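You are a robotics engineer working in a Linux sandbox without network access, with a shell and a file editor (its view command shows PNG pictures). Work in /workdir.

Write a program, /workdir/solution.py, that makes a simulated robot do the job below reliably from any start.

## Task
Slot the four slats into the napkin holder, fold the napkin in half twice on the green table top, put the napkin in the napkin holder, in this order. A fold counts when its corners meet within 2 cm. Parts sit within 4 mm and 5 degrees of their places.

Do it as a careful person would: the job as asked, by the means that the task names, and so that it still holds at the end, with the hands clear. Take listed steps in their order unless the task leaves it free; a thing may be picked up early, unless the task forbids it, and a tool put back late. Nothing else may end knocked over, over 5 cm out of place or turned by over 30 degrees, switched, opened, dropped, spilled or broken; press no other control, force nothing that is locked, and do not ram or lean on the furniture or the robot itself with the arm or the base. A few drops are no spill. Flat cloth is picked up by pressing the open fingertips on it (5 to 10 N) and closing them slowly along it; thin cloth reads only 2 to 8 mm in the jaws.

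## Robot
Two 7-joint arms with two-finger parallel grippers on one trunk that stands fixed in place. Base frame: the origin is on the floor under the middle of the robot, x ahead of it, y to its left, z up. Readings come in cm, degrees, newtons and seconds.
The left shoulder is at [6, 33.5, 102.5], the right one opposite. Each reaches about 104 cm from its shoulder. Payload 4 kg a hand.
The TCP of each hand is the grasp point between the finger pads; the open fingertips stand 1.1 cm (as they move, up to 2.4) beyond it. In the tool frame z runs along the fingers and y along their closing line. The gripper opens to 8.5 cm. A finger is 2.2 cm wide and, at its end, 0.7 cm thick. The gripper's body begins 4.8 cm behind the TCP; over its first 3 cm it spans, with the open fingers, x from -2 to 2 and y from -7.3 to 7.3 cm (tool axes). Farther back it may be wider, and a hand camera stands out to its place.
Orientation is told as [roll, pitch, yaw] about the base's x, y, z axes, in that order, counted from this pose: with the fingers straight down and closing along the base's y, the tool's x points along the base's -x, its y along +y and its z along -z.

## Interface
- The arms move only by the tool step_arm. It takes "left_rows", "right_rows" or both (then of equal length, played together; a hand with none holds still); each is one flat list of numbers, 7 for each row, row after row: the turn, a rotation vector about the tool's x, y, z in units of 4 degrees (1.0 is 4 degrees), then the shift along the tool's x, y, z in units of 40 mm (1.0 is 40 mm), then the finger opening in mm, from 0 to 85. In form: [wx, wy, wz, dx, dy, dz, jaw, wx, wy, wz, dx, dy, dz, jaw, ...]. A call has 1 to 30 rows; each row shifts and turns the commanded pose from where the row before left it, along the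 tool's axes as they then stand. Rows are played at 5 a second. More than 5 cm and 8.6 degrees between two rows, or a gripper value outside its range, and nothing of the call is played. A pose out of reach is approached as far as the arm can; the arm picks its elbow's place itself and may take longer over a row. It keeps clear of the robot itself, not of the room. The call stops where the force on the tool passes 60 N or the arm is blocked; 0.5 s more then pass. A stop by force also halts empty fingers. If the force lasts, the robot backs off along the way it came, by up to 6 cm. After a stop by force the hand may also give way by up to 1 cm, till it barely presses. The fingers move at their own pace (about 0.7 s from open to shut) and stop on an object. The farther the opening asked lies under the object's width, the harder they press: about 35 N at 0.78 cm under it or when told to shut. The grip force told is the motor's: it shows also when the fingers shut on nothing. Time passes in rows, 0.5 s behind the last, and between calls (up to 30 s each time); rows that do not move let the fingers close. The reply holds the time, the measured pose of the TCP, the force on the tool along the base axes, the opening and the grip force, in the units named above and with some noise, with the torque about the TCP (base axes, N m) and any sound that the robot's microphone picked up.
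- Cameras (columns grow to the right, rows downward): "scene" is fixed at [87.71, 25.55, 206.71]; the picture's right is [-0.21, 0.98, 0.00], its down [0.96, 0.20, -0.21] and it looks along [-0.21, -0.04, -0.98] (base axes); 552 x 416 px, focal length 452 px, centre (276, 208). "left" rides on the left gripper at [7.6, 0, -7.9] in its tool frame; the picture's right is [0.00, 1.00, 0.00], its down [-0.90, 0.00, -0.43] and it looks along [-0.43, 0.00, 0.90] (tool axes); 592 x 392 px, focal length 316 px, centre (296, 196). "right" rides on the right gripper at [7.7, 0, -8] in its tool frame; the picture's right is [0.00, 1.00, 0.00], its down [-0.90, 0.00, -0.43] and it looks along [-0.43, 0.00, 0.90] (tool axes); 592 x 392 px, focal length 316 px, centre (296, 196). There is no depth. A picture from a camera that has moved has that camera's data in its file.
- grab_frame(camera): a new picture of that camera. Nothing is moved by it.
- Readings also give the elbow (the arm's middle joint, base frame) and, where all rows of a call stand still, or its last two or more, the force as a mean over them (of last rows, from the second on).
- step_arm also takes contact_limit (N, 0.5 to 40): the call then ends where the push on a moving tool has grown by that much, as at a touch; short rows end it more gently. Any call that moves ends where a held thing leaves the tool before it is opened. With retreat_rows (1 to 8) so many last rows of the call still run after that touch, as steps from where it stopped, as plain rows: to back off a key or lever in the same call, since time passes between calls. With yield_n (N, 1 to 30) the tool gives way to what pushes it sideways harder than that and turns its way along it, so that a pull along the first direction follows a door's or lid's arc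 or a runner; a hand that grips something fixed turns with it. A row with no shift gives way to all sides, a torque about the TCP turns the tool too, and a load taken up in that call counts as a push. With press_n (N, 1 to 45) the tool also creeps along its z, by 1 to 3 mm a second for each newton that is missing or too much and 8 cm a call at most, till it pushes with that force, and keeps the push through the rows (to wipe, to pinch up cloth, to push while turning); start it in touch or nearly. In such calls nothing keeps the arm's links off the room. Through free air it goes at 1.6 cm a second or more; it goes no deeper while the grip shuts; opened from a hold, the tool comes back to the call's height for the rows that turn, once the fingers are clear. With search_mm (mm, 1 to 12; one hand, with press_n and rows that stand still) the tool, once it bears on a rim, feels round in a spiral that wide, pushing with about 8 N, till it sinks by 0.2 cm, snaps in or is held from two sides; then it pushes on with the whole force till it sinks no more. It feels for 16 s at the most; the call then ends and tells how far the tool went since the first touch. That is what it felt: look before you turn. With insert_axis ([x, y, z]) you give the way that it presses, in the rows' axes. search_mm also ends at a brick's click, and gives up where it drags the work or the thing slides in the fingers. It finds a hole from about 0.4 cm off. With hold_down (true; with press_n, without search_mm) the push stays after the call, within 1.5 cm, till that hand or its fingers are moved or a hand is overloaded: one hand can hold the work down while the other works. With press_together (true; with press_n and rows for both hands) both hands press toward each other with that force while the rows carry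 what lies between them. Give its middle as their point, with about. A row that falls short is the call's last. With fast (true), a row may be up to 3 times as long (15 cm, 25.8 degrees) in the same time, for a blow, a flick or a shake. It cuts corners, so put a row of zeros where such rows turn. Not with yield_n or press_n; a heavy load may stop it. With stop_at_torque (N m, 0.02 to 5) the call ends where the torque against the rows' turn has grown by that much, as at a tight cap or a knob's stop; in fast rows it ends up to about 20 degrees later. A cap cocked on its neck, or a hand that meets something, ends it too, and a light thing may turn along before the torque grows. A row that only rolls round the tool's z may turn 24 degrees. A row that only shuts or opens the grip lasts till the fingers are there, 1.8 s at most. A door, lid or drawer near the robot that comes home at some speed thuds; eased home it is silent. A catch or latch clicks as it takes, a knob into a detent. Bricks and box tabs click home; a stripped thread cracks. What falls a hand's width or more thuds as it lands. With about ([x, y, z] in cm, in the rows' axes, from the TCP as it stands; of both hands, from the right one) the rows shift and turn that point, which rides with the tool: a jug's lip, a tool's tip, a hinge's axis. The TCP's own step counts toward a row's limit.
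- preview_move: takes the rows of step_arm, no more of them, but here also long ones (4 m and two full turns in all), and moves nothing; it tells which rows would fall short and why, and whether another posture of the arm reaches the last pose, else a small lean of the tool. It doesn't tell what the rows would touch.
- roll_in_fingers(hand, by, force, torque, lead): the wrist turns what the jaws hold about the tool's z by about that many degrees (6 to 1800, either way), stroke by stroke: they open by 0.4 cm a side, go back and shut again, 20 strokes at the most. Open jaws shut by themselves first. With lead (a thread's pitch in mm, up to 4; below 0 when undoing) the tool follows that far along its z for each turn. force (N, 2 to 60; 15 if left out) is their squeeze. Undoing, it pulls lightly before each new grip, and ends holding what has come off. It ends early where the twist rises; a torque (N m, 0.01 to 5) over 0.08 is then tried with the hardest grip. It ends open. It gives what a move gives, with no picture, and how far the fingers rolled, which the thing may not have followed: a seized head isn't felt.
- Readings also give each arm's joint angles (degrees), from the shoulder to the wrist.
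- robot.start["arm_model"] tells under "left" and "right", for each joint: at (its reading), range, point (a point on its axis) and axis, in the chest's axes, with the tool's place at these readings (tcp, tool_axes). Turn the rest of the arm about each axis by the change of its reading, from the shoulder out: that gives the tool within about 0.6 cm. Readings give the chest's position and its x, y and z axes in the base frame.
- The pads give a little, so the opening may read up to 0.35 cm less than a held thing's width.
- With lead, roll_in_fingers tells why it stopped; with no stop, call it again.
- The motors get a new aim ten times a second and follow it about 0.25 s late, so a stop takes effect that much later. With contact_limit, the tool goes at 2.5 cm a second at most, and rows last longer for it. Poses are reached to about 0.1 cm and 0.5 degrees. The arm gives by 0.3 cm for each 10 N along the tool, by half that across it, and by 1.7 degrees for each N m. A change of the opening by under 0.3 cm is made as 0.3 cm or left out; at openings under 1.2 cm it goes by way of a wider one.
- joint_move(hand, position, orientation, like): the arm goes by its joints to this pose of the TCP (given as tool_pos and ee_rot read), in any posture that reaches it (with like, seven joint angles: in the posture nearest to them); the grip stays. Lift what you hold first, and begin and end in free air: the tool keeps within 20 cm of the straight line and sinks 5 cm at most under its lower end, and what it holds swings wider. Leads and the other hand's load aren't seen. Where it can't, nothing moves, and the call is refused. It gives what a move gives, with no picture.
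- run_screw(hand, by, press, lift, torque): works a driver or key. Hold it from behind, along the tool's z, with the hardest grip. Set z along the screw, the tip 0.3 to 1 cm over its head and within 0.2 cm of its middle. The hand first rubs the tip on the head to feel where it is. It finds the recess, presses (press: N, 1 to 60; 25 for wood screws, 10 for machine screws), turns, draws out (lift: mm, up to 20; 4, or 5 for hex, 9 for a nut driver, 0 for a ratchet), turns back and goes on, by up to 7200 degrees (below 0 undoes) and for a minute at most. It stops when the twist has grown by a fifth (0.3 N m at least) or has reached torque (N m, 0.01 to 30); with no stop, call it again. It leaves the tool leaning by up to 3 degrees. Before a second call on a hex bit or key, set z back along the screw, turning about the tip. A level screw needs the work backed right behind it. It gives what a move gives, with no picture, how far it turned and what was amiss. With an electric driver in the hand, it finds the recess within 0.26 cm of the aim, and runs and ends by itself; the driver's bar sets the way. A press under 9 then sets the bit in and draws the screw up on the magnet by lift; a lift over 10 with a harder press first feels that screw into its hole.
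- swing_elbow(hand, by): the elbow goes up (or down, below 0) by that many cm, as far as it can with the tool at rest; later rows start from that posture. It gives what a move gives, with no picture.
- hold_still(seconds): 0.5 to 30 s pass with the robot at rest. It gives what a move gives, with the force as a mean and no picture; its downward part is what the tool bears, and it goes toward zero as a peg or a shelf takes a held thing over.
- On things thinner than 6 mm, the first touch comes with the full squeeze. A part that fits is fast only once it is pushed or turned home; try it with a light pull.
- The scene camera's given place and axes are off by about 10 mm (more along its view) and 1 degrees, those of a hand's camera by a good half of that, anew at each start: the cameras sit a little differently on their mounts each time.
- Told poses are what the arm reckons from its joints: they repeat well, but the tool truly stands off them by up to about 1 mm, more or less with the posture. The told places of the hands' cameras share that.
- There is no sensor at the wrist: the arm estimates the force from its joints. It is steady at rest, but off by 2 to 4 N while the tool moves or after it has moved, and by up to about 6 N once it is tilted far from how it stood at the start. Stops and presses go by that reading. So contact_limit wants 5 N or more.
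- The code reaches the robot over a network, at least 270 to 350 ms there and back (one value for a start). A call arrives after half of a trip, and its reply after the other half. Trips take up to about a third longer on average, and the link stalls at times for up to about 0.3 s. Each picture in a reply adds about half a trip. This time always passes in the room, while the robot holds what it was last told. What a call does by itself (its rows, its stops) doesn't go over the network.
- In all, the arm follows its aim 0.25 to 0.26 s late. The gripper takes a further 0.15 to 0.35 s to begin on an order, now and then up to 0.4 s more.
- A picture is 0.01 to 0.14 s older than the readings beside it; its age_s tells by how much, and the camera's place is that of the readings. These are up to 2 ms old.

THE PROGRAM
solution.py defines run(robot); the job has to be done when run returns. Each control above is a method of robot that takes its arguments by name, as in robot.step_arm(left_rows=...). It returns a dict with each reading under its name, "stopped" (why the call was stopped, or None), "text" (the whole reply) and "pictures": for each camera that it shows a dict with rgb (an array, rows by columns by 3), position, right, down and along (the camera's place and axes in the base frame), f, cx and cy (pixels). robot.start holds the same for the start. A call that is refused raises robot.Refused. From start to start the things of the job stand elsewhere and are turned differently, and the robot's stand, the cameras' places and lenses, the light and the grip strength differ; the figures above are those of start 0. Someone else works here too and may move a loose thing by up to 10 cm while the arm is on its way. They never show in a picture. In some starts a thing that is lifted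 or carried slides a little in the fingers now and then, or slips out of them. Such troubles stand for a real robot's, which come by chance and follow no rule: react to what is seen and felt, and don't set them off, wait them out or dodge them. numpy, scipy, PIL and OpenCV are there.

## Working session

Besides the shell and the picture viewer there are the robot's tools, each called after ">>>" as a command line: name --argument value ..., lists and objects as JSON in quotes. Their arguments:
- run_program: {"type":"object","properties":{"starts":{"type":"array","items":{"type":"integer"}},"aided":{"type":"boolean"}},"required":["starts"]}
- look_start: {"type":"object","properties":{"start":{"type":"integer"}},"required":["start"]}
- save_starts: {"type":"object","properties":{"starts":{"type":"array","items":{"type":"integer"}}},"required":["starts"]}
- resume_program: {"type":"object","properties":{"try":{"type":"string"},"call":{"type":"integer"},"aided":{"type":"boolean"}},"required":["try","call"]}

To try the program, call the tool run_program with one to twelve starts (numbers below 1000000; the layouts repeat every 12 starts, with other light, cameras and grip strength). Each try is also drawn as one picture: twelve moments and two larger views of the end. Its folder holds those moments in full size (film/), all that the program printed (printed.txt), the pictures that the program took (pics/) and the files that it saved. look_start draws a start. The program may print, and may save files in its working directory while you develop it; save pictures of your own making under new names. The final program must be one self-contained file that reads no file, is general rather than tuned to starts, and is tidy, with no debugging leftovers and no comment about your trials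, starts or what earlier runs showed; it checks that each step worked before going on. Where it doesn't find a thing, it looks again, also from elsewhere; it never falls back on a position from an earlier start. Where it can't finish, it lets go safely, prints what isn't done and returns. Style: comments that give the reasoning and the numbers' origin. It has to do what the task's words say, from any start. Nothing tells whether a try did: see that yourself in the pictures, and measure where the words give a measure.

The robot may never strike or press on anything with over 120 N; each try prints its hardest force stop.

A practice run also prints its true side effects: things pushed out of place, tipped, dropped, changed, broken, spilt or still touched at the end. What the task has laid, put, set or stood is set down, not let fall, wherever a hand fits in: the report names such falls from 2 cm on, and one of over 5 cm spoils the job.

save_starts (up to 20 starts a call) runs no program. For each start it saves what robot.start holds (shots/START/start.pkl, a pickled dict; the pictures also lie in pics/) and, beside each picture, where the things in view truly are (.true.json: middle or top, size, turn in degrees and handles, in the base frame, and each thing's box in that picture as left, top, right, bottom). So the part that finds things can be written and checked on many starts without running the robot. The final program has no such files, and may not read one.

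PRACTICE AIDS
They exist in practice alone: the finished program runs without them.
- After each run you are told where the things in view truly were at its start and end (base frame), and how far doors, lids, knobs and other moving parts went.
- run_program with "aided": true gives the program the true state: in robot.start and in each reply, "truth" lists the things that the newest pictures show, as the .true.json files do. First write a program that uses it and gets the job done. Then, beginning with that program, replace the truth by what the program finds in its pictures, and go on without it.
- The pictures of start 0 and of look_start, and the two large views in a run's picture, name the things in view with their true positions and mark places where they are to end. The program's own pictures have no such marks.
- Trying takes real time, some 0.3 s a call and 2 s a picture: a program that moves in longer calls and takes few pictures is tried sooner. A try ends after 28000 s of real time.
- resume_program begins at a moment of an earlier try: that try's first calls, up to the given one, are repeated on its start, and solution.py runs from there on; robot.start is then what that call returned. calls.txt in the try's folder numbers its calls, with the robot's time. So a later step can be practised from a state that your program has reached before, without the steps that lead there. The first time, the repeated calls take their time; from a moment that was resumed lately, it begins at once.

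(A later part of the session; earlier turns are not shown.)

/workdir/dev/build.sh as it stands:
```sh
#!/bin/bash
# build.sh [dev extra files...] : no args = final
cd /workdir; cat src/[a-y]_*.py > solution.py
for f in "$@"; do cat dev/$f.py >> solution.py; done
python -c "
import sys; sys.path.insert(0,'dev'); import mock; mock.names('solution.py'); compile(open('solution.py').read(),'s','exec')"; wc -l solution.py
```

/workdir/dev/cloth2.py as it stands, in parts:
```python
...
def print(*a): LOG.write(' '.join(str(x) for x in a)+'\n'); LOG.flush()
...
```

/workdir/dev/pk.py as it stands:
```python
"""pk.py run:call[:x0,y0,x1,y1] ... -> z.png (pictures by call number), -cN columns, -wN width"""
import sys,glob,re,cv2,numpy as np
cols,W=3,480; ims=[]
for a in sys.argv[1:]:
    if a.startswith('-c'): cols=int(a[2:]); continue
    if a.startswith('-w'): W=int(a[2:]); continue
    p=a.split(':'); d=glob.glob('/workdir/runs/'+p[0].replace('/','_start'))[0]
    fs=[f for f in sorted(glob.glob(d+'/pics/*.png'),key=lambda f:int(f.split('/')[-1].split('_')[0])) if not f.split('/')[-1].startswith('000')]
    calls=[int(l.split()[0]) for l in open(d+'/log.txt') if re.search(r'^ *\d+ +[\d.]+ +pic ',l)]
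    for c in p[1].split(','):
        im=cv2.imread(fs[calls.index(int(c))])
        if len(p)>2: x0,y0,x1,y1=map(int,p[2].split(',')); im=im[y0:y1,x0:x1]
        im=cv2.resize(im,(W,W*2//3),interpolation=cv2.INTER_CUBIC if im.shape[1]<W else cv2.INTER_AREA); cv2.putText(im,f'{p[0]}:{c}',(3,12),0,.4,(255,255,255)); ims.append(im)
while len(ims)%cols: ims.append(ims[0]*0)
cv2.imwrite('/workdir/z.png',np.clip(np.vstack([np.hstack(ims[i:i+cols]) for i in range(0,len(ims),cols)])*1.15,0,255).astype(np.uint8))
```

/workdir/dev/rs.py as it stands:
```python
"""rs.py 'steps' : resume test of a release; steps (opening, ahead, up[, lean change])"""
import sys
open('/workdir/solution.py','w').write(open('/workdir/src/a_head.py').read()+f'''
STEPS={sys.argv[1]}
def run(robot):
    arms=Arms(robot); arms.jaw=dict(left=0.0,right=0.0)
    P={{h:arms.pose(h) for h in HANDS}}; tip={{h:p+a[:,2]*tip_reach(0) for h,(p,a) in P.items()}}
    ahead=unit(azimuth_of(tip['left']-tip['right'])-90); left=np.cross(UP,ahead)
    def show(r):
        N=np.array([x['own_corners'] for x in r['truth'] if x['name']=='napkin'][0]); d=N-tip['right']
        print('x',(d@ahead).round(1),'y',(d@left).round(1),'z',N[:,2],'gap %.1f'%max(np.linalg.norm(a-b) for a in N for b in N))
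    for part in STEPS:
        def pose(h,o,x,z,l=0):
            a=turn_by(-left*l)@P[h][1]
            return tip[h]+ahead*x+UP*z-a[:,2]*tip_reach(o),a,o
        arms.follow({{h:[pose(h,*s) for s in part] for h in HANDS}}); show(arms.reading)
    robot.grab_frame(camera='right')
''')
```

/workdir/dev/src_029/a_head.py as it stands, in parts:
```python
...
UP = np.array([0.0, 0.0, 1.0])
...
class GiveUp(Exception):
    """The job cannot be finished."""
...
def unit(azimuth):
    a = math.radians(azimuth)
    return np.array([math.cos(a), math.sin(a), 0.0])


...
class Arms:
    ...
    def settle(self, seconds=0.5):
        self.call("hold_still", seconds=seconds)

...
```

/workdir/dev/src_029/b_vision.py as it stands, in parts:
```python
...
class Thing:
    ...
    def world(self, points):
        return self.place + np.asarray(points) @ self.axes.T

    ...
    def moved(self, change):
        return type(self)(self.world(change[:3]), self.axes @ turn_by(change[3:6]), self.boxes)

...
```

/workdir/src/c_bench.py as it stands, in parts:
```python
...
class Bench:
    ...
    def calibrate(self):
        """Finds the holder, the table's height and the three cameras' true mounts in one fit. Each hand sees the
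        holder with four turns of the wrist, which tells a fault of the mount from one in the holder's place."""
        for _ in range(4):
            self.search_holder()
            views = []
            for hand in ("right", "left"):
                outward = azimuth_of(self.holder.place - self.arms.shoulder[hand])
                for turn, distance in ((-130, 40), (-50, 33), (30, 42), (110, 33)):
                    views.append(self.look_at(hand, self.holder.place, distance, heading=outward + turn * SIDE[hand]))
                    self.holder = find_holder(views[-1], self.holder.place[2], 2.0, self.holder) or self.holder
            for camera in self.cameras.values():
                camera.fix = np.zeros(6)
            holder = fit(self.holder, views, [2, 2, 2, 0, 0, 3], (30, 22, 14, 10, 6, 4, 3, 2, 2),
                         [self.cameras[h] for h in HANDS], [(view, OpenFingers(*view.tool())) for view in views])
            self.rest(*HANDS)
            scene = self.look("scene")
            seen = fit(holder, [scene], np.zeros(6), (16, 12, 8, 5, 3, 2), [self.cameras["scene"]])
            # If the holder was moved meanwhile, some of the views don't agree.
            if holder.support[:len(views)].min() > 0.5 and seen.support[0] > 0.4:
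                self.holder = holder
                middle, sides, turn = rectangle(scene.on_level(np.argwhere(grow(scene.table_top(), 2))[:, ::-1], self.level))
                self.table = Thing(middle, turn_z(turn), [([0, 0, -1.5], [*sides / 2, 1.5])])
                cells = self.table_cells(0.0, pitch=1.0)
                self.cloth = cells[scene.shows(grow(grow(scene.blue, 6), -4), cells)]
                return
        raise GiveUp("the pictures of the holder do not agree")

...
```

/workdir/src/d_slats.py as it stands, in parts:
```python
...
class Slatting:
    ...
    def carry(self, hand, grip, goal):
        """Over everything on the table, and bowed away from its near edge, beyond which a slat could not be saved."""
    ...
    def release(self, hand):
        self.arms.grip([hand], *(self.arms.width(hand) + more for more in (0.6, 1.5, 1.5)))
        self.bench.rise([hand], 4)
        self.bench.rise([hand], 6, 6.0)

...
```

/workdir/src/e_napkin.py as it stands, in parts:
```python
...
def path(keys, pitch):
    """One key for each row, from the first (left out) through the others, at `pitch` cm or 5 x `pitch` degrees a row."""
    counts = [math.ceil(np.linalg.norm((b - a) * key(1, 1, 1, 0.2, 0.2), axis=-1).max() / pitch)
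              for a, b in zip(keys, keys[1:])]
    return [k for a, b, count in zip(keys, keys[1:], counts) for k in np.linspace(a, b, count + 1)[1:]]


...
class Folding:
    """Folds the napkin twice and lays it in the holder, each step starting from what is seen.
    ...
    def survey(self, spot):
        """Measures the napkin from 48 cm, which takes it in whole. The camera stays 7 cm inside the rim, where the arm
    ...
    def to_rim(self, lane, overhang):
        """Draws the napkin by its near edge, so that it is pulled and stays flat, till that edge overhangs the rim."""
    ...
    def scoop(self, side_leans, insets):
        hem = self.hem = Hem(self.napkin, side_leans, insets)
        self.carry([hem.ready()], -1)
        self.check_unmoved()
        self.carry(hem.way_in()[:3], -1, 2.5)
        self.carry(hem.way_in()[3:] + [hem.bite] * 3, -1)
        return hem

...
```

```bash
cd /workdir; python dev/rs.py '[[(0,-0.5,0.1),(0,-1.0,0.2),(0,-1.4,0.3)],[(0,-1.0,0.3)],[(1.6,-1,0.3)]*4+[(o,x-0.7,z+0.3) for o,x,z in [(2.6, 0.4, 0.3), (3.6, 0.3, 0.7), (3.6, 0.3, 1), (3.6, 0.2, 1.4), (4.2, 0.1, 2.2),(5, -0.1, 3.3), (6, -0.3, 4.5), (6, -1, 8.5)]]]'
```

```text
(no output)
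```

>>> resume_program --try "030_start30" --call 332 --aided true

```text
start 30: the program ran to its end; ended at 729 s after 4 calls; force stops 0; side effects: none; picture: runs/033_start30/film.png
truly, at the start (base frame, cm): napkin holder middle [70.8, -8.5, 76.1], turned 118.0 degrees; side slat middle [59.0, 52.9, 76.6], turned -70.0 degrees; side slat middle [62.2, 54.0, 76.6], turned -70.0 degrees; side slat middle [65.4, 55.1, 76.6], turned -70.0 degrees; side slat middle [68.6, 56.3, 76.6], turned -70.0 degrees; napkin middle [70.3, 25.0, 74.0], its own corners [[53.8, 41.9, 74.1], [53.6, 9.5, 74.1], [85.9, 8.7, 74.1], [86.1, 41.0, 74.1]], 100% lying open; green table top top [79.8, 25.0, 74.0], turned -90.0 degrees; napkin holder top [70.8, -8.5, 75.0], turned 118.0 degrees; slotted block middle [63.8, 54.6, 74.9], turned -70.0 degrees
truly, at the end (base frame, cm): napkin holder middle [70.7, -8.4, 76.1], turned 118.0 degrees; side slat middle [79.9, -3.5, 77.0], turned 118.0 degrees; side slat middle [65.7, 0.6, 77.0], turned -152.0 degrees; side slat middle [61.5, -13.5, 77.0], turned 118.0 degrees; side slat middle [75.7, -17.6, 77.0], turned -152.0 degrees; napkin middle [69.4, -9.3, 75.7], its own corners [[67.7, -19.3, 75.1], [67.5, -18.9, 75.7], [67.9, -18.9, 75.7], [65.3, -19.3, 76.7]], 26% lying open; green table top top [79.8, 25.0, 74.0], turned -90.0 degrees; napkin holder top [70.7, -8.4, 75.0], turned 118.0 degrees
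x [-1.7 -1.7 -1.6 -1.7] y [-2.4 -1.9 -2.  -1.6] z [77.8 78.  77.9 77.5] gap 0.9
x [-1.3 -1.2 -1.2 -1.3] y [-2.4 -1.9 -2.  -1.6] z [77.8 77.9 77.8 77.4] gap 0.9
x [-3.4 -3.4 -3.1 -5.5] y [-2.2 -1.7 -1.9 -1. ] z [75.1 75.7 75.7 76.7] gap 2.9
```

```bash
cd /workdir; python dev/pk.py -c3 -w520 030/30:329,331,334 029/30:$(grep "pic left" runs/029_start30/log.txt | tail -2 | head -1 | awk '{print $1}'),$(grep "pic right" runs/029_start30/log.txt | tail -3 | head -2 | awk '{print $1}' | paste -sd,)
```

```text
(no output)
```

View /workdir/z.png

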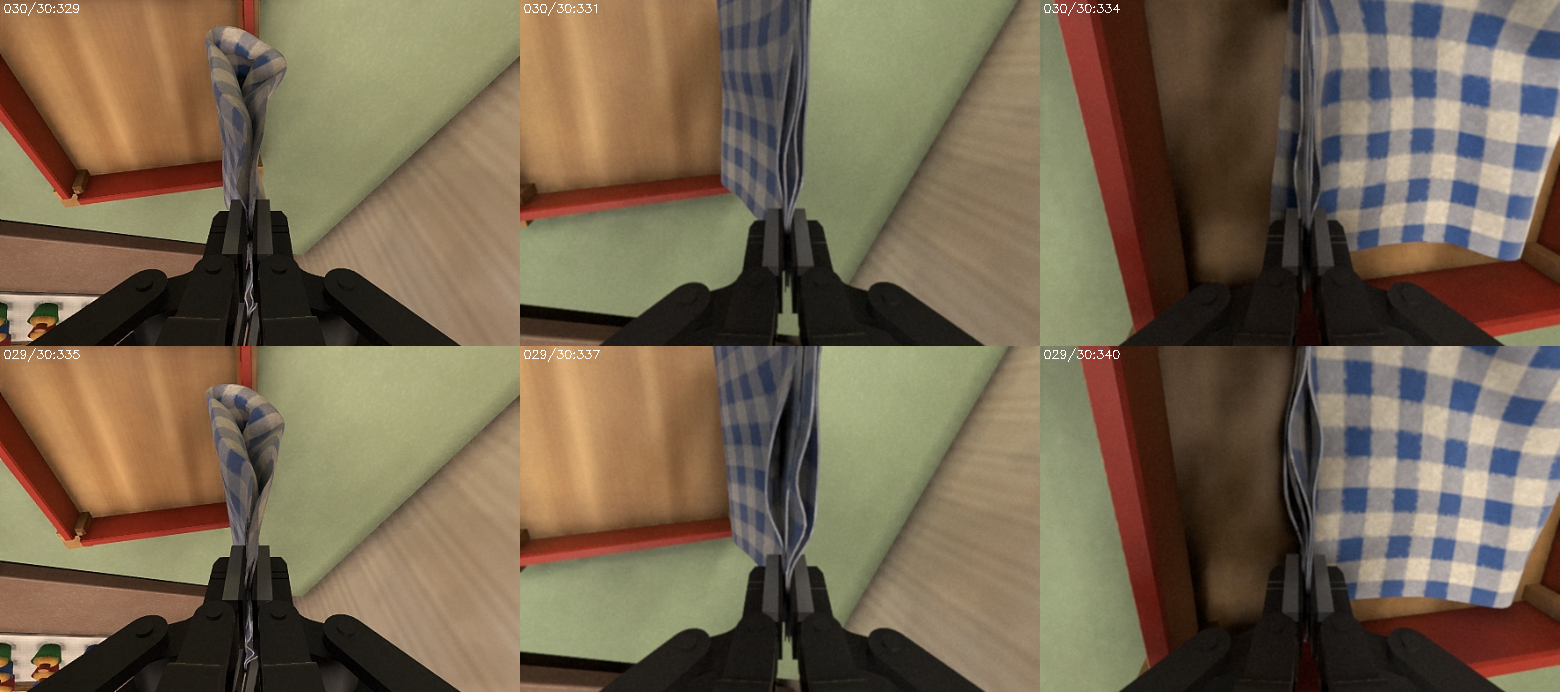

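```bash
cd /workdir; python - <<'E'
import re
p='src/c_bench.py'; s=open(p).read()
old='''            # If the holder was moved meanwhile, some of the views don't agree.
            if holder.support[:len(views)].min() > 0.5 and seen.support[0] > 0.4:
'''
new='''            # The arms' own errors set a view off by up to 2 pixels; more than 4 mean that the holder was moved.
            singly = [fit(holder, [view], [0.2, 0.2, 0.2, 0, 0, 0.3], (4, 3, 2)) for view in views]
            if min(h.support[0] for h in singly + [seen]) > 0.4:
'''
assert old in s; open(p,'w').write(s.replace(old,new))
E
cat > dev/tb.py <<'E'

LAYS = dict(A=(0, 0, 0.8, 0.5), B=(-0.8, 0, 0.8, 0.2), C=(0.7, 0, 0.8, 0.5), D=(0.7, 0, 1.5, 0.5), E=(0.7, 0, 1.1, 1.3), F=(0.7, -0.4, 1.2, 0.9))
def _nap():
    return [t for t in _S['truth'] if t['name'] == 'napkin'][0]
def _tb_put_away(self):
    for cycle in range(9):
        name = 'ABCDEF'[(cycle + _S['L']) % 6]; land, end, height, bulge = LAYS[name]
        before = np.array(_nap()['own_corners'])
        self.to_rim(self.napkin.middle[1], 2.6)
        hem = self.scoop((-20, 7), (3.0, 1.7))
        middle, half = np.array([13.0, hem.y, 0]), (hem.hanging + hem.flap) / 2
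        over, landed, down = [key(*middle + unit(0) * (x + 0.2) + UP * z, 10, 0) for x, z in (
                (half + land, hem.hanging + 6.5), (half + land, hem.hanging + 0.5), (hem.flap - half + end, height))]
        self.carry(path([hem.bite, key(6, hem.y, hem.hanging + 7.5, hem.LEAN), over], 1.8))
        self.arms.settle(2.5)
        self.carry(path([over, landed], 1.2) + arc(landed, down, key(*(UP - unit(0)) * bulge), 18))
        z = self.arms.pose('right')[0][2]
        self.release(down, 0, [(2.6, 0.4, 0.3), (3.6, 0.3, 0.7), (3.6, 0.3, 1), (3.6, 0.2, 1.4), (4.2, 0.1, 2.2),
                               (5, -0.1, 3.3), (6, -0.3, 4.5), (6, -1, 8.5)])
        o = self.survey(middle); t = _nap(); after = np.array(t['own_corners'])
        log('LAY', name, str(dict(before=before.tolist(), after=after.tolist(), mid=self.rim.world(middle).round(2).tolist(), z=z, top=t['top_z'],
            box=t['corners'], seen=(o.corners - middle)[:, :2].round(1).tolist(), full=round(o.fullness, 2))))
    raise GiveUp('bed')
Folding.put_away = _tb_put_away
E
printf 'SLATS = False\nPEEK = False\nVARIANT = {}\n' > dev/var0.py; dev/build.sh z_dev cl var0 tb
```

```text
UNDEFINED _F in _brief
1745 solution.py
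```

>>> run_program --starts '[24,25,26,27,28,29,30,31,32,33,34,35]' --aided true

```text
start 24: the program ran to its end; ended at 829 s after 311 calls; force stops 0; side effects: none; picture: runs/034_start24/film.png
truly, at the start (base frame, cm): napkin holder middle [66.6, -10.3, 76.1], turned -163.0 degrees; side slat middle [60.0, 56.8, 76.6], turned -126.0 degrees; side slat middle [62.8, 54.8, 76.6], turned -126.0 degrees; side slat middle [65.5, 52.7, 76.6], turned -126.0 degrees; side slat middle [68.3, 50.7, 76.6], turned -126.0 degrees; napkin middle [67.0, 25.1, 74.0], its own corners [[50.9, 42.4, 74.1], [50.0, 10.2, 74.1], [82.2, 8.5, 74.1], [83.2, 40.8, 74.1]], 100% lying open; green table top top [79.8, 25.0, 74.0], turned -90.0 degrees; napkin holder top [66.6, -10.3, 75.0], turned -163.0 degrees; slotted block middle [64.2, 53.8, 74.9], turned -126.0 degrees
truly, at the end (base frame, cm): napkin holder middle [66.6, -10.3, 76.1], turned -163.0 degrees; side slat middle [60.0, 56.8, 76.6], turned -126.0 degrees; side slat middle [62.8, 54.8, 76.6], turned -126.0 degrees; side slat middle [65.5, 52.7, 76.6], turned -126.0 degrees; side slat middle [68.3, 50.7, 76.6], turned -126.0 degrees; napkin middle [63.2, 25.9, 74.4], its own corners [[55.4, 17.7, 74.2], [56.8, 18.3, 74.4], [57.1, 17.5, 74.4], [55.5, 18.0, 74.1]], 27% lying open; green table top top [79.8, 25.0, 74.0], turned -90.0 degrees; napkin holder top [66.6, -10.3, 75.0], turned -163.0 degrees; blue cased muffin middle [48.3, -61.5, 77.1], turned -129.0 degrees; slotted block middle [64.2, 53.8, 74.9], turned -126.0 degrees; muffin board middle [60.3, -69.5, 74.4], turned -90.0 degrees
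Not done (bed): 4 of the 4 slats, 0 of the 2 folds, and putting the napkin in the holder.

start 25: the program ran to its end; ended at 828 s after 310 calls; force stops 0; side effects: none; picture: runs/034_start25/film.png
truly, at the start (base frame, cm): napkin holder middle [68.3, -7.4, 76.1], turned 18.0 degrees; side slat middle [57.0, 60.3, 76.6], turned -104.0 degrees; side slat middle [60.3, 59.5, 76.6], turned -104.0 degrees; side slat middle [63.6, 58.7, 76.6], turned -104.0 degrees; side slat middle [66.9, 57.9, 76.6], turned -104.0 degrees; napkin middle [74.6, 28.8, 74.0], its own corners [[58.4, 45.9, 74.1], [57.7, 13.6, 74.1], [90.0, 12.3, 74.1], [90.6, 44.6, 74.1]], 100% lying open; green table top top [79.8, 30.0, 74.0], turned -90.0 degrees; napkin holder top [68.3, -7.4, 75.0], turned 18.0 degrees; slotted block middle [62.0, 59.1, 74.9], turned -104.0 degrees
truly, at the end (base frame, cm): napkin holder middle [68.3, -7.4, 76.1], turned 18.0 degrees; side slat middle [57.0, 60.3, 76.6], turned -104.0 degrees; side slat middle [60.3, 59.5, 76.6], turned -104.0 degrees; side slat middle [63.6, 58.7, 76.6], turned -104.0 degrees; side slat middle [66.9, 57.9, 76.6], turned -104.0 degrees; napkin middle [63.0, 23.2, 74.4], its own corners [[55.1, 15.0, 74.1], [56.1, 15.6, 74.3], [56.1, 15.3, 74.4], [55.1, 15.4, 74.1]], 27% lying open; green table top top [79.8, 30.0, 74.0], turned -90.0 degrees; napkin holder top [68.3, -7.4, 75.0], turned 18.0 degrees; blue cased muffin middle [48.3, -56.5, 77.1], turned -129.0 degrees; red cased muffin middle [48.3, -64.5, 77.1], turned 106.0 degrees; green cased muffin middle [56.3, -56.5, 77.1], turned 12.0 degrees; blue cased muffin middle [56.3, -64.5, 77.1], turned -113.0 degrees; green cased muffin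 middle [64.3, -56.5, 77.1], turned -160.0 degrees; muffin board middle [60.3, -64.5, 74.4], turned -90.0 degrees; slotted block middle [62.0, 59.1, 74.9], turned -104.0 degrees; red cased muffin middle [64.3, -64.5, 77.1], turned 90.0 degrees
Not done (bed): 4 of the 4 slats, 0 of the 2 folds, and putting the napkin in the holder.

start 26: the program ran to its end; ended at 806 s after 310 calls; force stops 0; side effects: none; picture: runs/034_start26/film.png
truly, at the start (base frame, cm): napkin holder middle [67.8, -7.5, 76.1], turned 89.0 degrees; side slat middle [63.6, 58.1, 76.6], turned -122.0 degrees; side slat middle [66.5, 56.3, 76.6], turned -122.0 degrees; side slat middle [69.4, 54.5, 76.6], turned -122.0 degrees; side slat middle [72.3, 52.7, 76.6], turned -122.0 degrees; napkin middle [76.3, 25.7, 74.0], its own corners [[60.7, 43.4, 74.1], [58.9, 11.1, 74.1], [91.1, 8.7, 74.1], [92.9, 41.0, 74.1]], 100% lying open; green table top top [79.8, 25.0, 74.0], turned -90.0 degrees; napkin holder top [67.8, -7.5, 75.0], turned 89.0 degrees; slotted block middle [68.0, 55.4, 74.9], turned -122.0 degrees
truly, at the end (base frame, cm): napkin holder middle [67.8, -7.5, 76.1], turned 89.0 degrees; side slat middle [63.6, 58.1, 76.6], turned -122.0 degrees; side slat middle [66.5, 56.3, 76.6], turned -122.0 degrees; side slat middle [69.4, 54.5, 76.6], turned -122.0 degrees; side slat middle [72.3, 52.7, 76.6], turned -122.0 degrees; napkin middle [62.2, 26.0, 74.5], its own corners [[54.8, 17.7, 74.1], [56.6, 17.8, 74.4], [56.9, 17.6, 74.4], [54.7, 18.2, 74.1]], 27% lying open; green table top top [79.8, 25.0, 74.0], turned -90.0 degrees; napkin holder top [67.8, -7.5, 75.0], turned 89.0 degrees; blue cased muffin middle [48.3, -61.5, 77.1], turned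 -129.0 degrees; muffin board middle [60.3, -69.5, 74.4], turned -90.0 degrees; slotted block middle [68.0, 55.4, 74.9], turned -122.0 degrees
Not done (bed): 4 of the 4 slats, 0 of the 2 folds, and putting the napkin in the holder.

start 27: the program ran to its end; ended at 815 s after 310 calls; force stops 0; side effects: none; picture: runs/034_start27/film.png
truly, at the start (base frame, cm): napkin holder middle [73.1, -8.2, 76.1], turned 153.0 degrees; side slat middle [64.3, 61.3, 76.6], turned -123.0 degrees; side slat middle [67.1, 59.5, 76.6], turned -123.0 degrees; side slat middle [70.0, 57.6, 76.6], turned -123.0 degrees; side slat middle [72.9, 55.8, 76.6], turned -123.0 degrees; napkin middle [70.3, 25.0, 74.0], its own corners [[53.8, 41.9, 74.1], [53.6, 9.5, 74.1], [85.9, 8.7, 74.1], [86.1, 41.0, 74.1]], 100% lying open; green table top top [79.8, 25.0, 74.0], turned -90.0 degrees; napkin holder top [73.1, -8.2, 75.0], turned 153.0 degrees; slotted block middle [68.6, 58.6, 74.9], turned -123.0 degrees
truly, at the end (base frame, cm): napkin holder middle [73.1, -8.2, 76.1], turned 153.0 degrees; side slat middle [64.3, 61.3, 76.6], turned -123.0 degrees; side slat middle [67.1, 59.5, 76.6], turned -123.0 degrees; side slat middle [70.0, 57.6, 76.6], turned -123.0 degrees; side slat middle [72.9, 55.8, 76.6], turned -123.0 degrees; napkin middle [62.1, 20.4, 74.4], its own corners [[53.9, 13.4, 74.7], [54.7, 14.1, 74.8], [54.6, 13.8, 74.9], [53.8, 13.2, 74.1]], 26% lying open; green table top top [79.8, 25.0, 74.0], turned -90.0 degrees; napkin holder top [73.1, -8.2, 75.0], turned 153.0 degrees; blue cased muffin middle [48.3, -61.5, 77.1], turned -129.0 degrees; red cased muffin middle [48.3, -69.5, 77.1], turned 106.0 degrees; green cased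 muffin middle [56.3, -61.5, 77.1], turned 12.0 degrees; blue cased muffin middle [56.3, -69.5, 77.1], turned -113.0 degrees; green cased muffin middle [64.3, -61.5, 77.1], turned -160.0 degrees; muffin board middle [60.3, -69.5, 74.4], turned -90.0 degrees; red cased muffin middle [64.3, -69.5, 77.1], turned 90.0 degrees; slotted block middle [68.6, 58.6, 74.9], turned -123.0 degrees
Not done (bed): 4 of the 4 slats, 0 of the 2 folds, and putting the napkin in the holder.

start 28: the program ran to its end; ended at 831 s after 310 calls; force stops 0; side effects: none; picture: runs/034_start28/film.png
truly, at the start (base frame, cm): napkin holder middle [71.3, -13.0, 76.1], turned -146.0 degrees; side slat middle [58.3, 53.5, 76.6], turned -100.0 degrees; side slat middle [61.7, 52.9, 76.6], turned -100.0 degrees; side slat middle [65.0, 52.3, 76.6], turned -100.0 degrees; side slat middle [68.4, 51.7, 76.6], turned -100.0 degrees; napkin middle [74.4, 24.7, 74.0], its own corners [[56.8, 40.4, 74.1], [58.9, 8.2, 74.1], [91.1, 9.6, 74.1], [89.1, 41.8, 74.1]], 100% lying open; green table top top [79.8, 25.0, 74.0], turned -90.0 degrees; napkin holder top [71.3, -13.0, 75.0], turned -146.0 degrees; slotted block middle [63.3, 52.6, 74.9], turned -100.0 degrees
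truly, at the end (base frame, cm): napkin holder middle [71.3, -13.0, 76.1], turned -146.0 degrees; side slat middle [58.3, 53.5, 76.6], turned -100.0 degrees; side slat middle [61.7, 52.9, 76.6], turned -100.0 degrees; side slat middle [65.0, 52.3, 76.6], turned -100.0 degrees; side slat middle [68.4, 51.7, 76.6], turned -100.0 degrees; napkin middle [63.2, 24.5, 74.4], its own corners [[55.3, 16.3, 74.2], [57.0, 16.5, 74.3], [57.0, 16.3, 74.4], [55.4, 16.6, 74.1]], 27% lying open; green table top top [79.8, 25.0, 74.0], turned -90.0 degrees; napkin holder top [71.3, -13.0, 75.0], turned -146.0 degrees; blue cased muffin middle [48.3, -61.5, 77.1], turned -129.0 degrees; red cased muffin middle [48.3, -69.5, 77.1], turned 106.0 degrees; green cased muffin middle [56.3, -61.5, 77.1], turned 12.0 degrees; blue cased muffin middle [56.3, -69.5, 77.1], turned -113.0 degrees; green cased muffin middle [64.3, -61.5, 77.1], turned -160.0 degrees; slotted block middle [63.3, 52.6, 74.9], turned -100.0 degrees; muffin board middle [60.3, -69.5, 74.4], turned -90.0 degrees; red cased muffin middle [64.3, -69.5, 77.1], turned 90.0 degrees
Not done (bed): 4 of the 4 slats, 0 of the 2 folds, and putting the napkin in the holder.

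start 29: the program ran to its end; ended at 830 s after 309 calls; force stops 0; side effects: none; picture: runs/034_start29/film.png
truly, at the start (base frame, cm): napkin holder middle [64.1, -9.2, 76.1], turned 2.0 degrees; side slat middle [57.2, 52.8, 76.6], turned -73.0 degrees; side slat middle [60.4, 53.8, 76.6], turned -73.0 degrees; side slat middle [63.7, 54.8, 76.6], turned -73.0 degrees; side slat middle [66.9, 55.8, 76.6], turned -73.0 degrees; napkin middle [70.3, 24.9, 74.0], its own corners [[53.8, 41.9, 74.1], [53.6, 9.5, 74.1], [85.9, 8.6, 74.1], [86.2, 41.0, 74.1]], 100% lying open; green table top top [79.8, 25.0, 74.0], turned -90.0 degrees; napkin holder top [64.1, -9.2, 75.0], turned 2.0 degrees; slotted block middle [62.1, 54.3, 74.9], turned -73.0 degrees
truly, at the end (base frame, cm): napkin holder middle [64.1, -9.2, 76.1], turned 2.0 degrees; side slat middle [57.2, 52.8, 76.6], turned -73.0 degrees; side slat middle [60.4, 53.8, 76.6], turned -73.0 degrees; side slat middle [63.7, 54.8, 76.6], turned -73.0 degrees; side slat middle [66.9, 55.8, 76.6], turned -73.0 degrees; napkin middle [63.0, 24.7, 74.4], its own corners [[55.2, 16.6, 74.1], [56.2, 17.1, 74.3], [56.3, 16.4, 74.3], [55.1, 16.8, 74.1]], 27% lying open; green table top top [79.8, 25.0, 74.0], turned -90.0 degrees; napkin holder top [64.1, -9.2, 75.0], turned 2.0 degrees; blue cased muffin middle [48.3, -61.5, 77.1], turned -129.0 degrees; red cased muffin middle [48.3, -69.5, 77.1], turned 106.0 degrees; green cased muffin middle [56.3, -61.5, 77.1], turned 12.0 degrees; blue cased muffin middle [56.3, -69.5, 77.1], turned -113.0 degrees; slotted block middle [62.1, 54.3, 74.9], turned -73.0 degrees; green cased muffin middle [64.3, -61.5, 77.1], turned -160.0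 degrees; muffin board middle [60.3, -69.5, 74.4], turned -90.0 degrees; red cased muffin middle [64.3, -69.5, 77.1], turned 90.0 degrees
Not done (bed): 4 of the 4 slats, 0 of the 2 folds, and putting the napkin in the holder.

start 30: the program ran to its end; ended at 886 s after 337 calls; force stops 0; side effects: none; picture: runs/034_start30/film.png
truly, at the start (base frame, cm): napkin holder middle [70.8, -8.5, 76.1], turned 118.0 degrees; side slat middle [59.0, 52.9, 76.6], turned -70.0 degrees; side slat middle [62.2, 54.0, 76.6], turned -70.0 degrees; side slat middle [65.4, 55.1, 76.6], turned -70.0 degrees; side slat middle [68.6, 56.3, 76.6], turned -70.0 degrees; napkin middle [70.3, 25.0, 74.0], its own corners [[53.8, 41.9, 74.1], [53.6, 9.5, 74.1], [85.9, 8.7, 74.1], [86.1, 41.0, 74.1]], 100% lying open; green table top top [79.8, 25.0, 74.0], turned -90.0 degrees; napkin holder top [70.8, -8.5, 75.0], turned 118.0 degrees; slotted block middle [63.8, 54.6, 74.9], turned -70.0 degrees
truly, at the end (base frame, cm): napkin holder middle [70.8, -8.5, 76.1], turned 118.0 degrees; side slat middle [59.0, 52.9, 76.6], turned -70.0 degrees; side slat middle [62.2, 54.0, 76.6], turned -70.0 degrees; side slat middle [65.4, 55.1, 76.6], turned -70.0 degrees; side slat middle [68.6, 56.3, 76.6], turned -70.0 degrees; napkin middle [61.9, 22.2, 74.7], its own corners [[57.7, 15.1, 74.1], [55.7, 15.4, 75.7], [55.8, 14.6, 75.6], [58.7, 16.6, 74.0]], 24% lying open; green table top top [79.8, 25.0, 74.0], turned -90.0 degrees; napkin holder top [70.8, -8.5, 75.0], turned 118.0 degrees; blue cased muffin middle [48.3, -61.5, 77.1], turned -129.0 degrees; red cased muffin middle [48.3, -69.5, 77.1], turned 106.0 degrees; green cased muffin middle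 [56.3, -61.5, 77.1], turned 12.0 degrees; blue cased muffin middle [56.3, -69.5, 77.1], turned -113.0 degrees; green cased muffin middle [64.3, -61.5, 77.1], turned -160.0 degrees; slotted block middle [63.8, 54.6, 74.9], turned -70.0 degrees; muffin board middle [60.3, -69.5, 74.4], turned -90.0 degrees; red cased muffin middle [64.3, -69.5, 77.1], turned 90.0 degrees
Not done (bed): 4 of the 4 slats, 0 of the 2 folds, and putting the napkin in the holder.

start 31: the program ran to its end; ended at 834 s after 310 calls; force stops 0; side effects: none; picture: runs/034_start31/film.png
truly, at the start (base frame, cm): napkin holder middle [74.7, -11.8, 76.1], turned 75.0 degrees; side slat middle [63.4, 54.6, 76.6], turned -97.0 degrees; side slat middle [66.8, 54.1, 76.6], turned -97.0 degrees; side slat middle [70.2, 53.7, 76.6], turned -97.0 degrees; side slat middle [73.5, 53.3, 76.6], turned -97.0 degrees; napkin middle [67.2, 26.1, 74.0], its own corners [[51.0, 43.3, 74.1], [50.3, 11.0, 74.1], [82.6, 9.7, 74.1], [83.2, 42.0, 74.1]], 100% lying open; green table top top [79.8, 25.0, 74.0], turned -90.0 degrees; napkin holder top [74.7, -11.8, 75.0], turned 75.0 degrees
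truly, at the end (base frame, cm): napkin holder middle [74.7, -11.8, 76.1], turned 75.0 degrees; side slat middle [63.4, 54.6, 76.6], turned -97.0 degrees; side slat middle [66.8, 54.1, 76.6], turned -97.0 degrees; side slat middle [70.2, 53.7, 76.6], turned -97.0 degrees; side slat middle [73.5, 53.3, 76.6], turned -97.0 degrees; napkin middle [60.8, 22.6, 74.7], its own corners [[59.2, 14.7, 75.9], [60.0, 15.2, 75.4], [60.9, 15.1, 74.9], [50.2, 17.4, 74.6]], 25% lying open; green table top top [79.8, 25.0, 74.0], turned -90.0 degrees; napkin holder top [74.7, -11.8, 75.0], turned 75.0 degrees; blue cased muffin middle [48.3, -61.5, 77.1], turned -129.0 degrees; red cased muffin middle [48.3, -69.5, 77.1], turned 106.0 degrees; green cased muffin middle [56.3, -61.5, 77.1], turned 12.0 degrees; blue cased muffin middle [56.3, -69.5, 77.1], turned -113.0 degrees; green cased muffin middle [64.3, -61.5, 77.1], turned -160.0 degrees; muffin board middle [60.3, -69.5, 74.4], turned -90.0 degrees; red cased muffin middle [64.3, -69.5, 77.1], turned 90.0 degrees; slotted block middle [68.5, 53.9, 74.9], turned -97.0 degrees
Not done (bed): 4 of the 4 slats, 0 of the 2 folds, and putting the napkin in the holder.

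start 32: the program ran to its end; ended at 805 s after 313 calls; force stops 0; side effects: none; picture: runs/034_start32/film.png
truly, at the start (base frame, cm): napkin holder middle [66.6, -6.0, 76.1], turned -89.0 degrees; side slat middle [64.2, 56.7, 76.6], turned -113.0 degrees; side slat middle [67.4, 55.3, 76.6], turned -113.0 degrees; side slat middle [70.5, 54.0, 76.6], turned -113.0 degrees; side slat middle [73.6, 52.7, 76.6], turned -113.0 degrees; napkin middle [74.4, 24.8, 74.0], its own corners [[57.2, 40.8, 74.1], [58.5, 8.6, 74.1], [90.8, 9.3, 74.1], [89.4, 41.5, 74.1]], 100% lying open; green table top top [79.8, 25.0, 74.0], turned -90.0 degrees; napkin holder top [66.6, -6.0, 75.0], turned -89.0 degrees; slotted block middle [68.9, 54.7, 74.9], turned -113.0 degrees
truly, at the end (base frame, cm): napkin holder middle [66.6, -6.0, 76.1], turned -89.0 degrees; side slat middle [64.2, 56.7, 76.6], turned -113.0 degrees; side slat middle [67.4, 55.3, 76.6], turned -113.0 degrees; side slat middle [70.5, 54.0, 76.6], turned -113.0 degrees; side slat middle [73.6, 52.7, 76.6], turned -113.0 degrees; napkin middle [63.1, 26.8, 74.5], its own corners [[55.0, 18.4, 74.1], [55.2, 19.9, 74.3], [62.9, 19.5, 74.9], [55.4, 19.1, 74.1]], 26% lying open; green table top top [79.8, 25.0, 74.0], turned -90.0 degrees; napkin holder top [66.6, -6.0, 75.0], turned -89.0 degrees; blue cased muffin middle [48.3, -61.5, 77.1], turned -129.0 degrees; green cased muffin middle [56.3, -61.5, 77.1], turned 12.0 degrees; blue cased muffin middle [56.3, -69.5, 77.1], turned -113.0 degrees; green cased muffin middle [64.3, -61.5, 77.1], turned -160.0 degrees; muffin board middle [60.3, -69.5, 74.4], turned -90.0 degrees; red cased muffin middle [64.3, -69.5, 77.1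], turned 90.0 degrees; slotted block middle [68.9, 54.7, 74.9], turned -113.0 degrees; blue cased muffin middle [72.3, -61.5, 77.1], turned -176.0 degrees
Not done (bed): 4 of the 4 slats, 0 of the 2 folds, and putting the napkin in the holder.

start 33: the program ran to its end; ended at 800 s after 311 calls; force stops 0; side effects: none; picture: runs/034_start33/film.png
truly, at the start (base frame, cm): napkin holder middle [72.5, -11.8, 76.1], turned -162.0 degrees; side slat middle [57.9, 57.2, 76.6], turned -74.0 degrees; side slat middle [61.1, 58.1, 76.6], turned -74.0 degrees; side slat middle [64.4, 59.1, 76.6], turned -74.0 degrees; side slat middle [67.7, 60.0, 76.6], turned -74.0 degrees; napkin middle [70.3, 24.9, 74.0], its own corners [[53.8, 41.9, 74.1], [53.6, 9.5, 74.1], [85.9, 8.6, 74.1], [86.2, 41.0, 74.1]], 100% lying open; green table top top [79.8, 25.0, 74.0], turned -90.0 degrees; napkin holder top [72.5, -11.8, 75.0], turned -162.0 degrees; slotted block middle [62.8, 58.6, 74.9], turned -74.0 degrees
truly, at the end (base frame, cm): napkin holder middle [72.5, -11.8, 76.1], turned -162.0 degrees; side slat middle [57.9, 57.2, 76.6], turned -74.0 degrees; side slat middle [61.1, 58.1, 76.6], turned -74.0 degrees; side slat middle [64.4, 59.1, 76.6], turned -74.0 degrees; side slat middle [67.7, 60.0, 76.6], turned -74.0 degrees; napkin middle [62.3, 22.0, 74.4], its own corners [[54.4, 14.3, 74.3], [55.3, 14.5, 74.3], [55.2, 14.3, 74.4], [54.3, 14.7, 74.1]], 27% lying open; green table top top [79.8, 25.0, 74.0], turned -90.0 degrees; napkin holder top [72.5, -11.8, 75.0], turned -162.0 degrees; blue cased muffin middle [48.3, -61.5, 77.1], turned -129.0 degrees; slotted block middle [62.8, 58.6, 74.9], turned -74.0 degrees; muffin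 board middle [60.3, -69.5, 74.4], turned -90.0 degrees
Not done (bed): 4 of the 4 slats, 0 of the 2 folds, and putting the napkin in the holder.

start 34: the program ran to its end; ended at 924 s after 349 calls; force stops 0; side effects: none; picture: runs/034_start34/film.png
truly, at the start (base frame, cm): napkin holder middle [71.2, -7.2, 76.1], turned 72.0 degrees; side slat middle [60.5, 61.6, 76.6], turned -117.0 degrees; side slat middle [63.5, 60.0, 76.6], turned -117.0 degrees; side slat middle [66.5, 58.4, 76.6], turned -117.0 degrees; side slat middle [69.6, 56.9, 76.6], turned -117.0 degrees; napkin middle [73.5, 23.1, 74.0], its own corners [[57.3, 40.2, 74.1], [56.6, 7.9, 74.1], [88.9, 6.6, 74.1], [89.5, 38.9, 74.1]], 100% lying open; green table top top [79.8, 25.0, 74.0], turned -90.0 degrees; napkin holder top [71.2, -7.2, 75.0], turned 72.0 degrees; slotted block middle [65.0, 59.2, 74.9], turned -117.0 degrees
truly, at the end (base frame, cm): napkin holder middle [71.2, -7.2, 76.1], turned 72.0 degrees; side slat middle [60.5, 61.6, 76.6], turned -117.0 degrees; side slat middle [63.5, 60.0, 76.6], turned -117.0 degrees; side slat middle [66.5, 58.4, 76.6], turned -117.0 degrees; side slat middle [69.6, 56.9, 76.6], turned -117.0 degrees; napkin middle [60.9, 27.3, 74.9], its own corners [[57.9, 19.9, 74.7], [55.2, 20.6, 76.2], [56.7, 19.5, 76.5], [57.7, 21.7, 75.0]], 23% lying open; green table top top [79.8, 25.0, 74.0], turned -90.0 degrees; napkin holder top [71.2, -7.2, 75.0], turned 72.0 degrees; blue cased muffin middle [48.3, -61.5, 77.1], turned -129.0 degrees; red cased muffin middle [48.3, -69.5, 77.1], turned 106.0 degrees; green cased muffin middle [56.3, -61.5, 77.1], turned 12.0 degrees; blue cased muffin middle [56.3,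 -69.5, 77.1], turned -113.0 degrees; green cased muffin middle [64.3, -61.5, 77.1], turned -160.0 degrees; muffin board middle [60.3, -69.5, 74.4], turned -90.0 degrees; slotted block middle [65.0, 59.2, 74.9], turned -117.0 degrees; red cased muffin middle [64.3, -69.5, 77.1], turned 90.0 degrees
Not done (bed): 4 of the 4 slats, 0 of the 2 folds, and putting the napkin in the holder.

start 35: the program ran to its end; ended at 842 s after 310 calls; force stops 0; side effects: none; picture: runs/034_start35/film.png
truly, at the start (base frame, cm): napkin holder middle [69.6, -6.3, 76.1], turned -95.0 degrees; side slat middle [59.1, 57.8, 76.6], turned -88.0 degrees; side slat middle [62.5, 57.9, 76.6], turned -88.0 degrees; side slat middle [65.9, 58.0, 76.6], turned -88.0 degrees; side slat middle [69.3, 58.2, 76.6], turned -88.0 degrees; napkin middle [70.3, 24.9, 74.0], its own corners [[53.8, 41.9, 74.1], [53.6, 9.5, 74.1], [85.9, 8.6, 74.1], [86.2, 41.0, 74.1]], 100% lying open; green table top top [79.8, 25.0, 74.0], turned -90.0 degrees; napkin holder top [69.6, -6.3, 75.0], turned -95.0 degrees; slotted block middle [64.2, 58.0, 74.9], turned -88.0 degrees
truly, at the end (base frame, cm): napkin holder middle [69.6, -6.3, 76.1], turned -95.0 degrees; side slat middle [59.1, 57.8, 76.6], turned -88.0 degrees; side slat middle [62.5, 57.9, 76.6], turned -88.0 degrees; side slat middle [65.9, 58.0, 76.6], turned -88.0 degrees; side slat middle [69.3, 58.2, 76.6], turned -88.0 degrees; napkin middle [60.8, 23.0, 74.8], its own corners [[53.3, 15.7, 74.4], [54.8, 15.9, 75.8], [55.5, 14.9, 75.2], [57.1, 16.7, 74.1]], 24% lying open; green table top top [79.8, 25.0, 74.0], turned -90.0 degrees; napkin holder top [69.6, -6.3, 75.0], turned -95.0 degrees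; blue cased muffin middle [48.3, -61.5, 77.1], turned -129.0 degrees; red cased muffin middle [48.3, -69.5, 77.1], turned 106.0 degrees; green cased muffin middle [56.3, -61.5, 77.1], turned 12.0 degrees; blue cased muffin middle [56.3, -69.5, 77.1], turned -113.0 degrees; green cased muffin middle [64.3, -61.5, 77.1], turned -160.0 degrees; slotted block middle [64.2, 58.0, 74.9], turned -88.0 degrees; muffin board middle [60.3, -69.5, 74.4], turned -90.0 degrees; red cased muffin middle [64.3, -69.5, 77.1], turned 90.0 degrees
Not done (bed): 4 of the 4 slats, 0 of the 2 folds, and putting the napkin in the holder.
```

```bash
cd /workdir; cat > dev/lay.py <<'E'
import sys,glob,re,numpy as np,collections
by=collections.defaultdict(list)
for d in sorted(glob.glob(f'/workdir/runs/{sys.argv[1]}')):
    s=d[-2:]+' '
    for l in open(d+'/log.txt'):
        if '!!' in l and 'bed' not in l: s+=' !!'+l.split('!!')[1][8:30]
        if ' LAY ' not in l: continue
        n=l.split(' LAY ')[1][0]; e=eval(l[l.index('{'):],{'np':np})
        b,a=np.array(e['before']),np.array(e['after']); g=lambda N:max(np.linalg.norm(p-q) for p in N for q in N)
        off=lambda N:N[3,0]-N[2,0]
        s+=f" {n}{g(a):.1f}({off(a):+.1f})"
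        box=np.array(e['box'])
        if g(b)<2: by[n].append((g(a)-g(b),off(a)-off(b),a[[1,2],0].mean()-e['mid'][0],a[3,0]-e['mid'][0],box[:,0].max()-e['mid'][0],g(a)))
    print(s)
for n in sorted(by):
    v=np.array(by[n]); print(n,len(v),'dgap',np.sort(v[:,0]).round(1).tolist()); print('   doff',np.sort(v[:,1]).round(1).tolist()); print('   top x %.1f bottom x %.1f far %.1f'%tuple(np.median(v[:,2:5],axis=0)))
E
python dev/lay.py '034*'
```

```text
24  A0.9(-0.4) B0.9(-0.4) C1.2(-1.0) D1.4(-1.1) E1.4(-1.1) F1.3(-1.1) A1.5(-1.4) B1.6(-1.5) C1.7(-1.6)
25  B0.7(-0.6) C0.9(-0.5) D0.9(-0.5) E0.9(-0.6) F0.9(-0.6) A1.0(-0.5) B0.7(-0.5) C1.0(-0.8) D1.2(-1.0)
26  C1.3(-0.3) D1.3(-0.4) E1.2(-0.4) F1.2(-0.4) A1.3(-1.1) B2.0(-2.0) C1.9(-1.8) D2.0(-1.9) E2.3(-2.2)
27  D0.5(+0.5) E0.5(-0.1) F0.7(-0.3) A0.5(-0.3) B0.6(-0.4) C0.9(-0.7) D0.9(-0.7) E1.5(-0.5) F1.5(-0.8)
28  E0.5(-0.3) F0.6(-0.3) A0.6(-0.4) B0.7(-0.5) C1.0(-0.9) D1.2(-1.0) E1.4(-1.3) F1.5(-1.4) A1.7(-1.6)
29  F0.6(-0.2) A0.6(-0.3) B0.7(-0.4) C0.9(-0.8) D1.0(-0.9) E1.1(-1.0) F1.1(-1.0) A1.2(-1.0) B1.3(-1.2)
30  A0.9(-0.2) B1.1(-0.3) C1.2(-0.2) D1.4(-0.1) E2.0(-1.4) F1.9(-1.3) A4.4(+2.7) B4.3(+3.5) C3.9(+2.9)
31  B0.7(-0.3) C0.7(-0.3) D0.9(-0.6) E0.9(-0.6) F1.0(-0.8) A1.2(-1.0) B1.0(-0.6) C2.4(-1.6) D10.9(-10.7)
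32  C6.5(-5.5) D6.2(-5.1) E6.4(-5.3) F6.2(-5.5) A6.5(-6.2) B6.4(-5.2) C6.4(-5.8) D6.9(-6.2) E8.0(-7.5)
33  D0.4(-0.1) E0.5(-0.1) F0.5(-0.2) A0.5(-0.2) B0.4(-0.2) C1.0(-0.1) D0.7(-0.2) E0.9(-0.7) F1.0(-0.9)
34  E1.1(-0.5) F1.2(-0.6) A1.6(-1.2) B2.8(-2.2) C3.6(-1.0) D3.6(-1.8) E7.6(+2.9) F2.8(+0.3) A3.2(+1.0)
35  F1.1(-0.2) A1.1(-0.3) B1.2(-0.3) C0.9(-0.6) D0.9(-0.4) E1.3(-0.8) F1.6(-1.2) A1.9(-1.5) B3.9(+1.6)
A 16 dgap [-0.2, -0.1, -0.1, -0.0, 0.0, 0.0, 0.0, 0.1, 0.1, 0.2, 0.2, 0.2, 0.2, 0.3, 0.5, 2.5]
   doff [-0.7, -0.6, -0.3, -0.3, -0.2, -0.2, -0.1, -0.1, -0.1, -0.1, 0.0, 0.0, 0.0, 0.0, 0.1, 4.0]
   top x -7.1 bottom x -7.6 far 8.1
B 16 dgap [-0.6, -0.2, -0.2, -0.1, 0.0, 0.1, 0.1, 0.1, 0.1, 0.1, 0.1, 0.1, 0.1, 0.7, 1.2, 2.1]
   doff [-1.0, -0.9, -0.5, -0.2, -0.1, -0.1, -0.1, -0.1, -0.1, -0.1, -0.0, 0.0, 0.0, 0.0, 0.4, 3.1]
   top x -7.3 bottom x -7.7 far 7.9
C 13 dgap [-0.4, -0.2, -0.1, 0.1, 0.1, 0.1, 0.2, 0.3, 0.3, 0.3, 0.3, 0.6, 1.4]
   doff [-1.0, -0.6, -0.5, -0.4, -0.4, -0.3, -0.3, -0.3, -0.1, 0.0, 0.1, 0.1, 0.1]
   top x -7.0 bottom x -7.5 far 8.3
D 14 dgap [-0.5, -0.3, -0.3, -0.1, -0.0, -0.0, 0.0, 0.1, 0.2, 0.2, 0.2, 0.2, 0.2, 0.3]
   doff [-0.6, -0.3, -0.2, -0.2, -0.1, -0.1, -0.1, -0.1, -0.1, -0.1, -0.0, 0.0, 0.1, 0.2]
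   top x -7.4 bottom x -7.8 far 8.0
E 14 dgap [-0.0, -0.0, -0.0, 0.0, 0.0, 0.1, 0.1, 0.1, 0.1, 0.2, 0.2, 0.5, 0.6, 0.6]
   doff [-1.3, -0.6, -0.5, -0.4, -0.4, -0.3, -0.2, -0.1, -0.1, 0.0, 0.0, 0.0, 0.0, 0.2]
   top x -7.5 bottom x -7.9 far 8.0
F 15 dgap [-0.1, -0.0, -0.0, -0.0, 0.0, 0.0, 0.0, 0.0, 0.1, 0.1, 0.1, 0.1, 0.2, 0.2, 0.3]
   doff [-0.5, -0.4, -0.3, -0.3, -0.2, -0.2, -0.2, -0.1, -0.1, -0.1, -0.0, -0.0, 0.0, 0.0, 0.0]
   top x -8.0 bottom x -8.3 far 7.5
```

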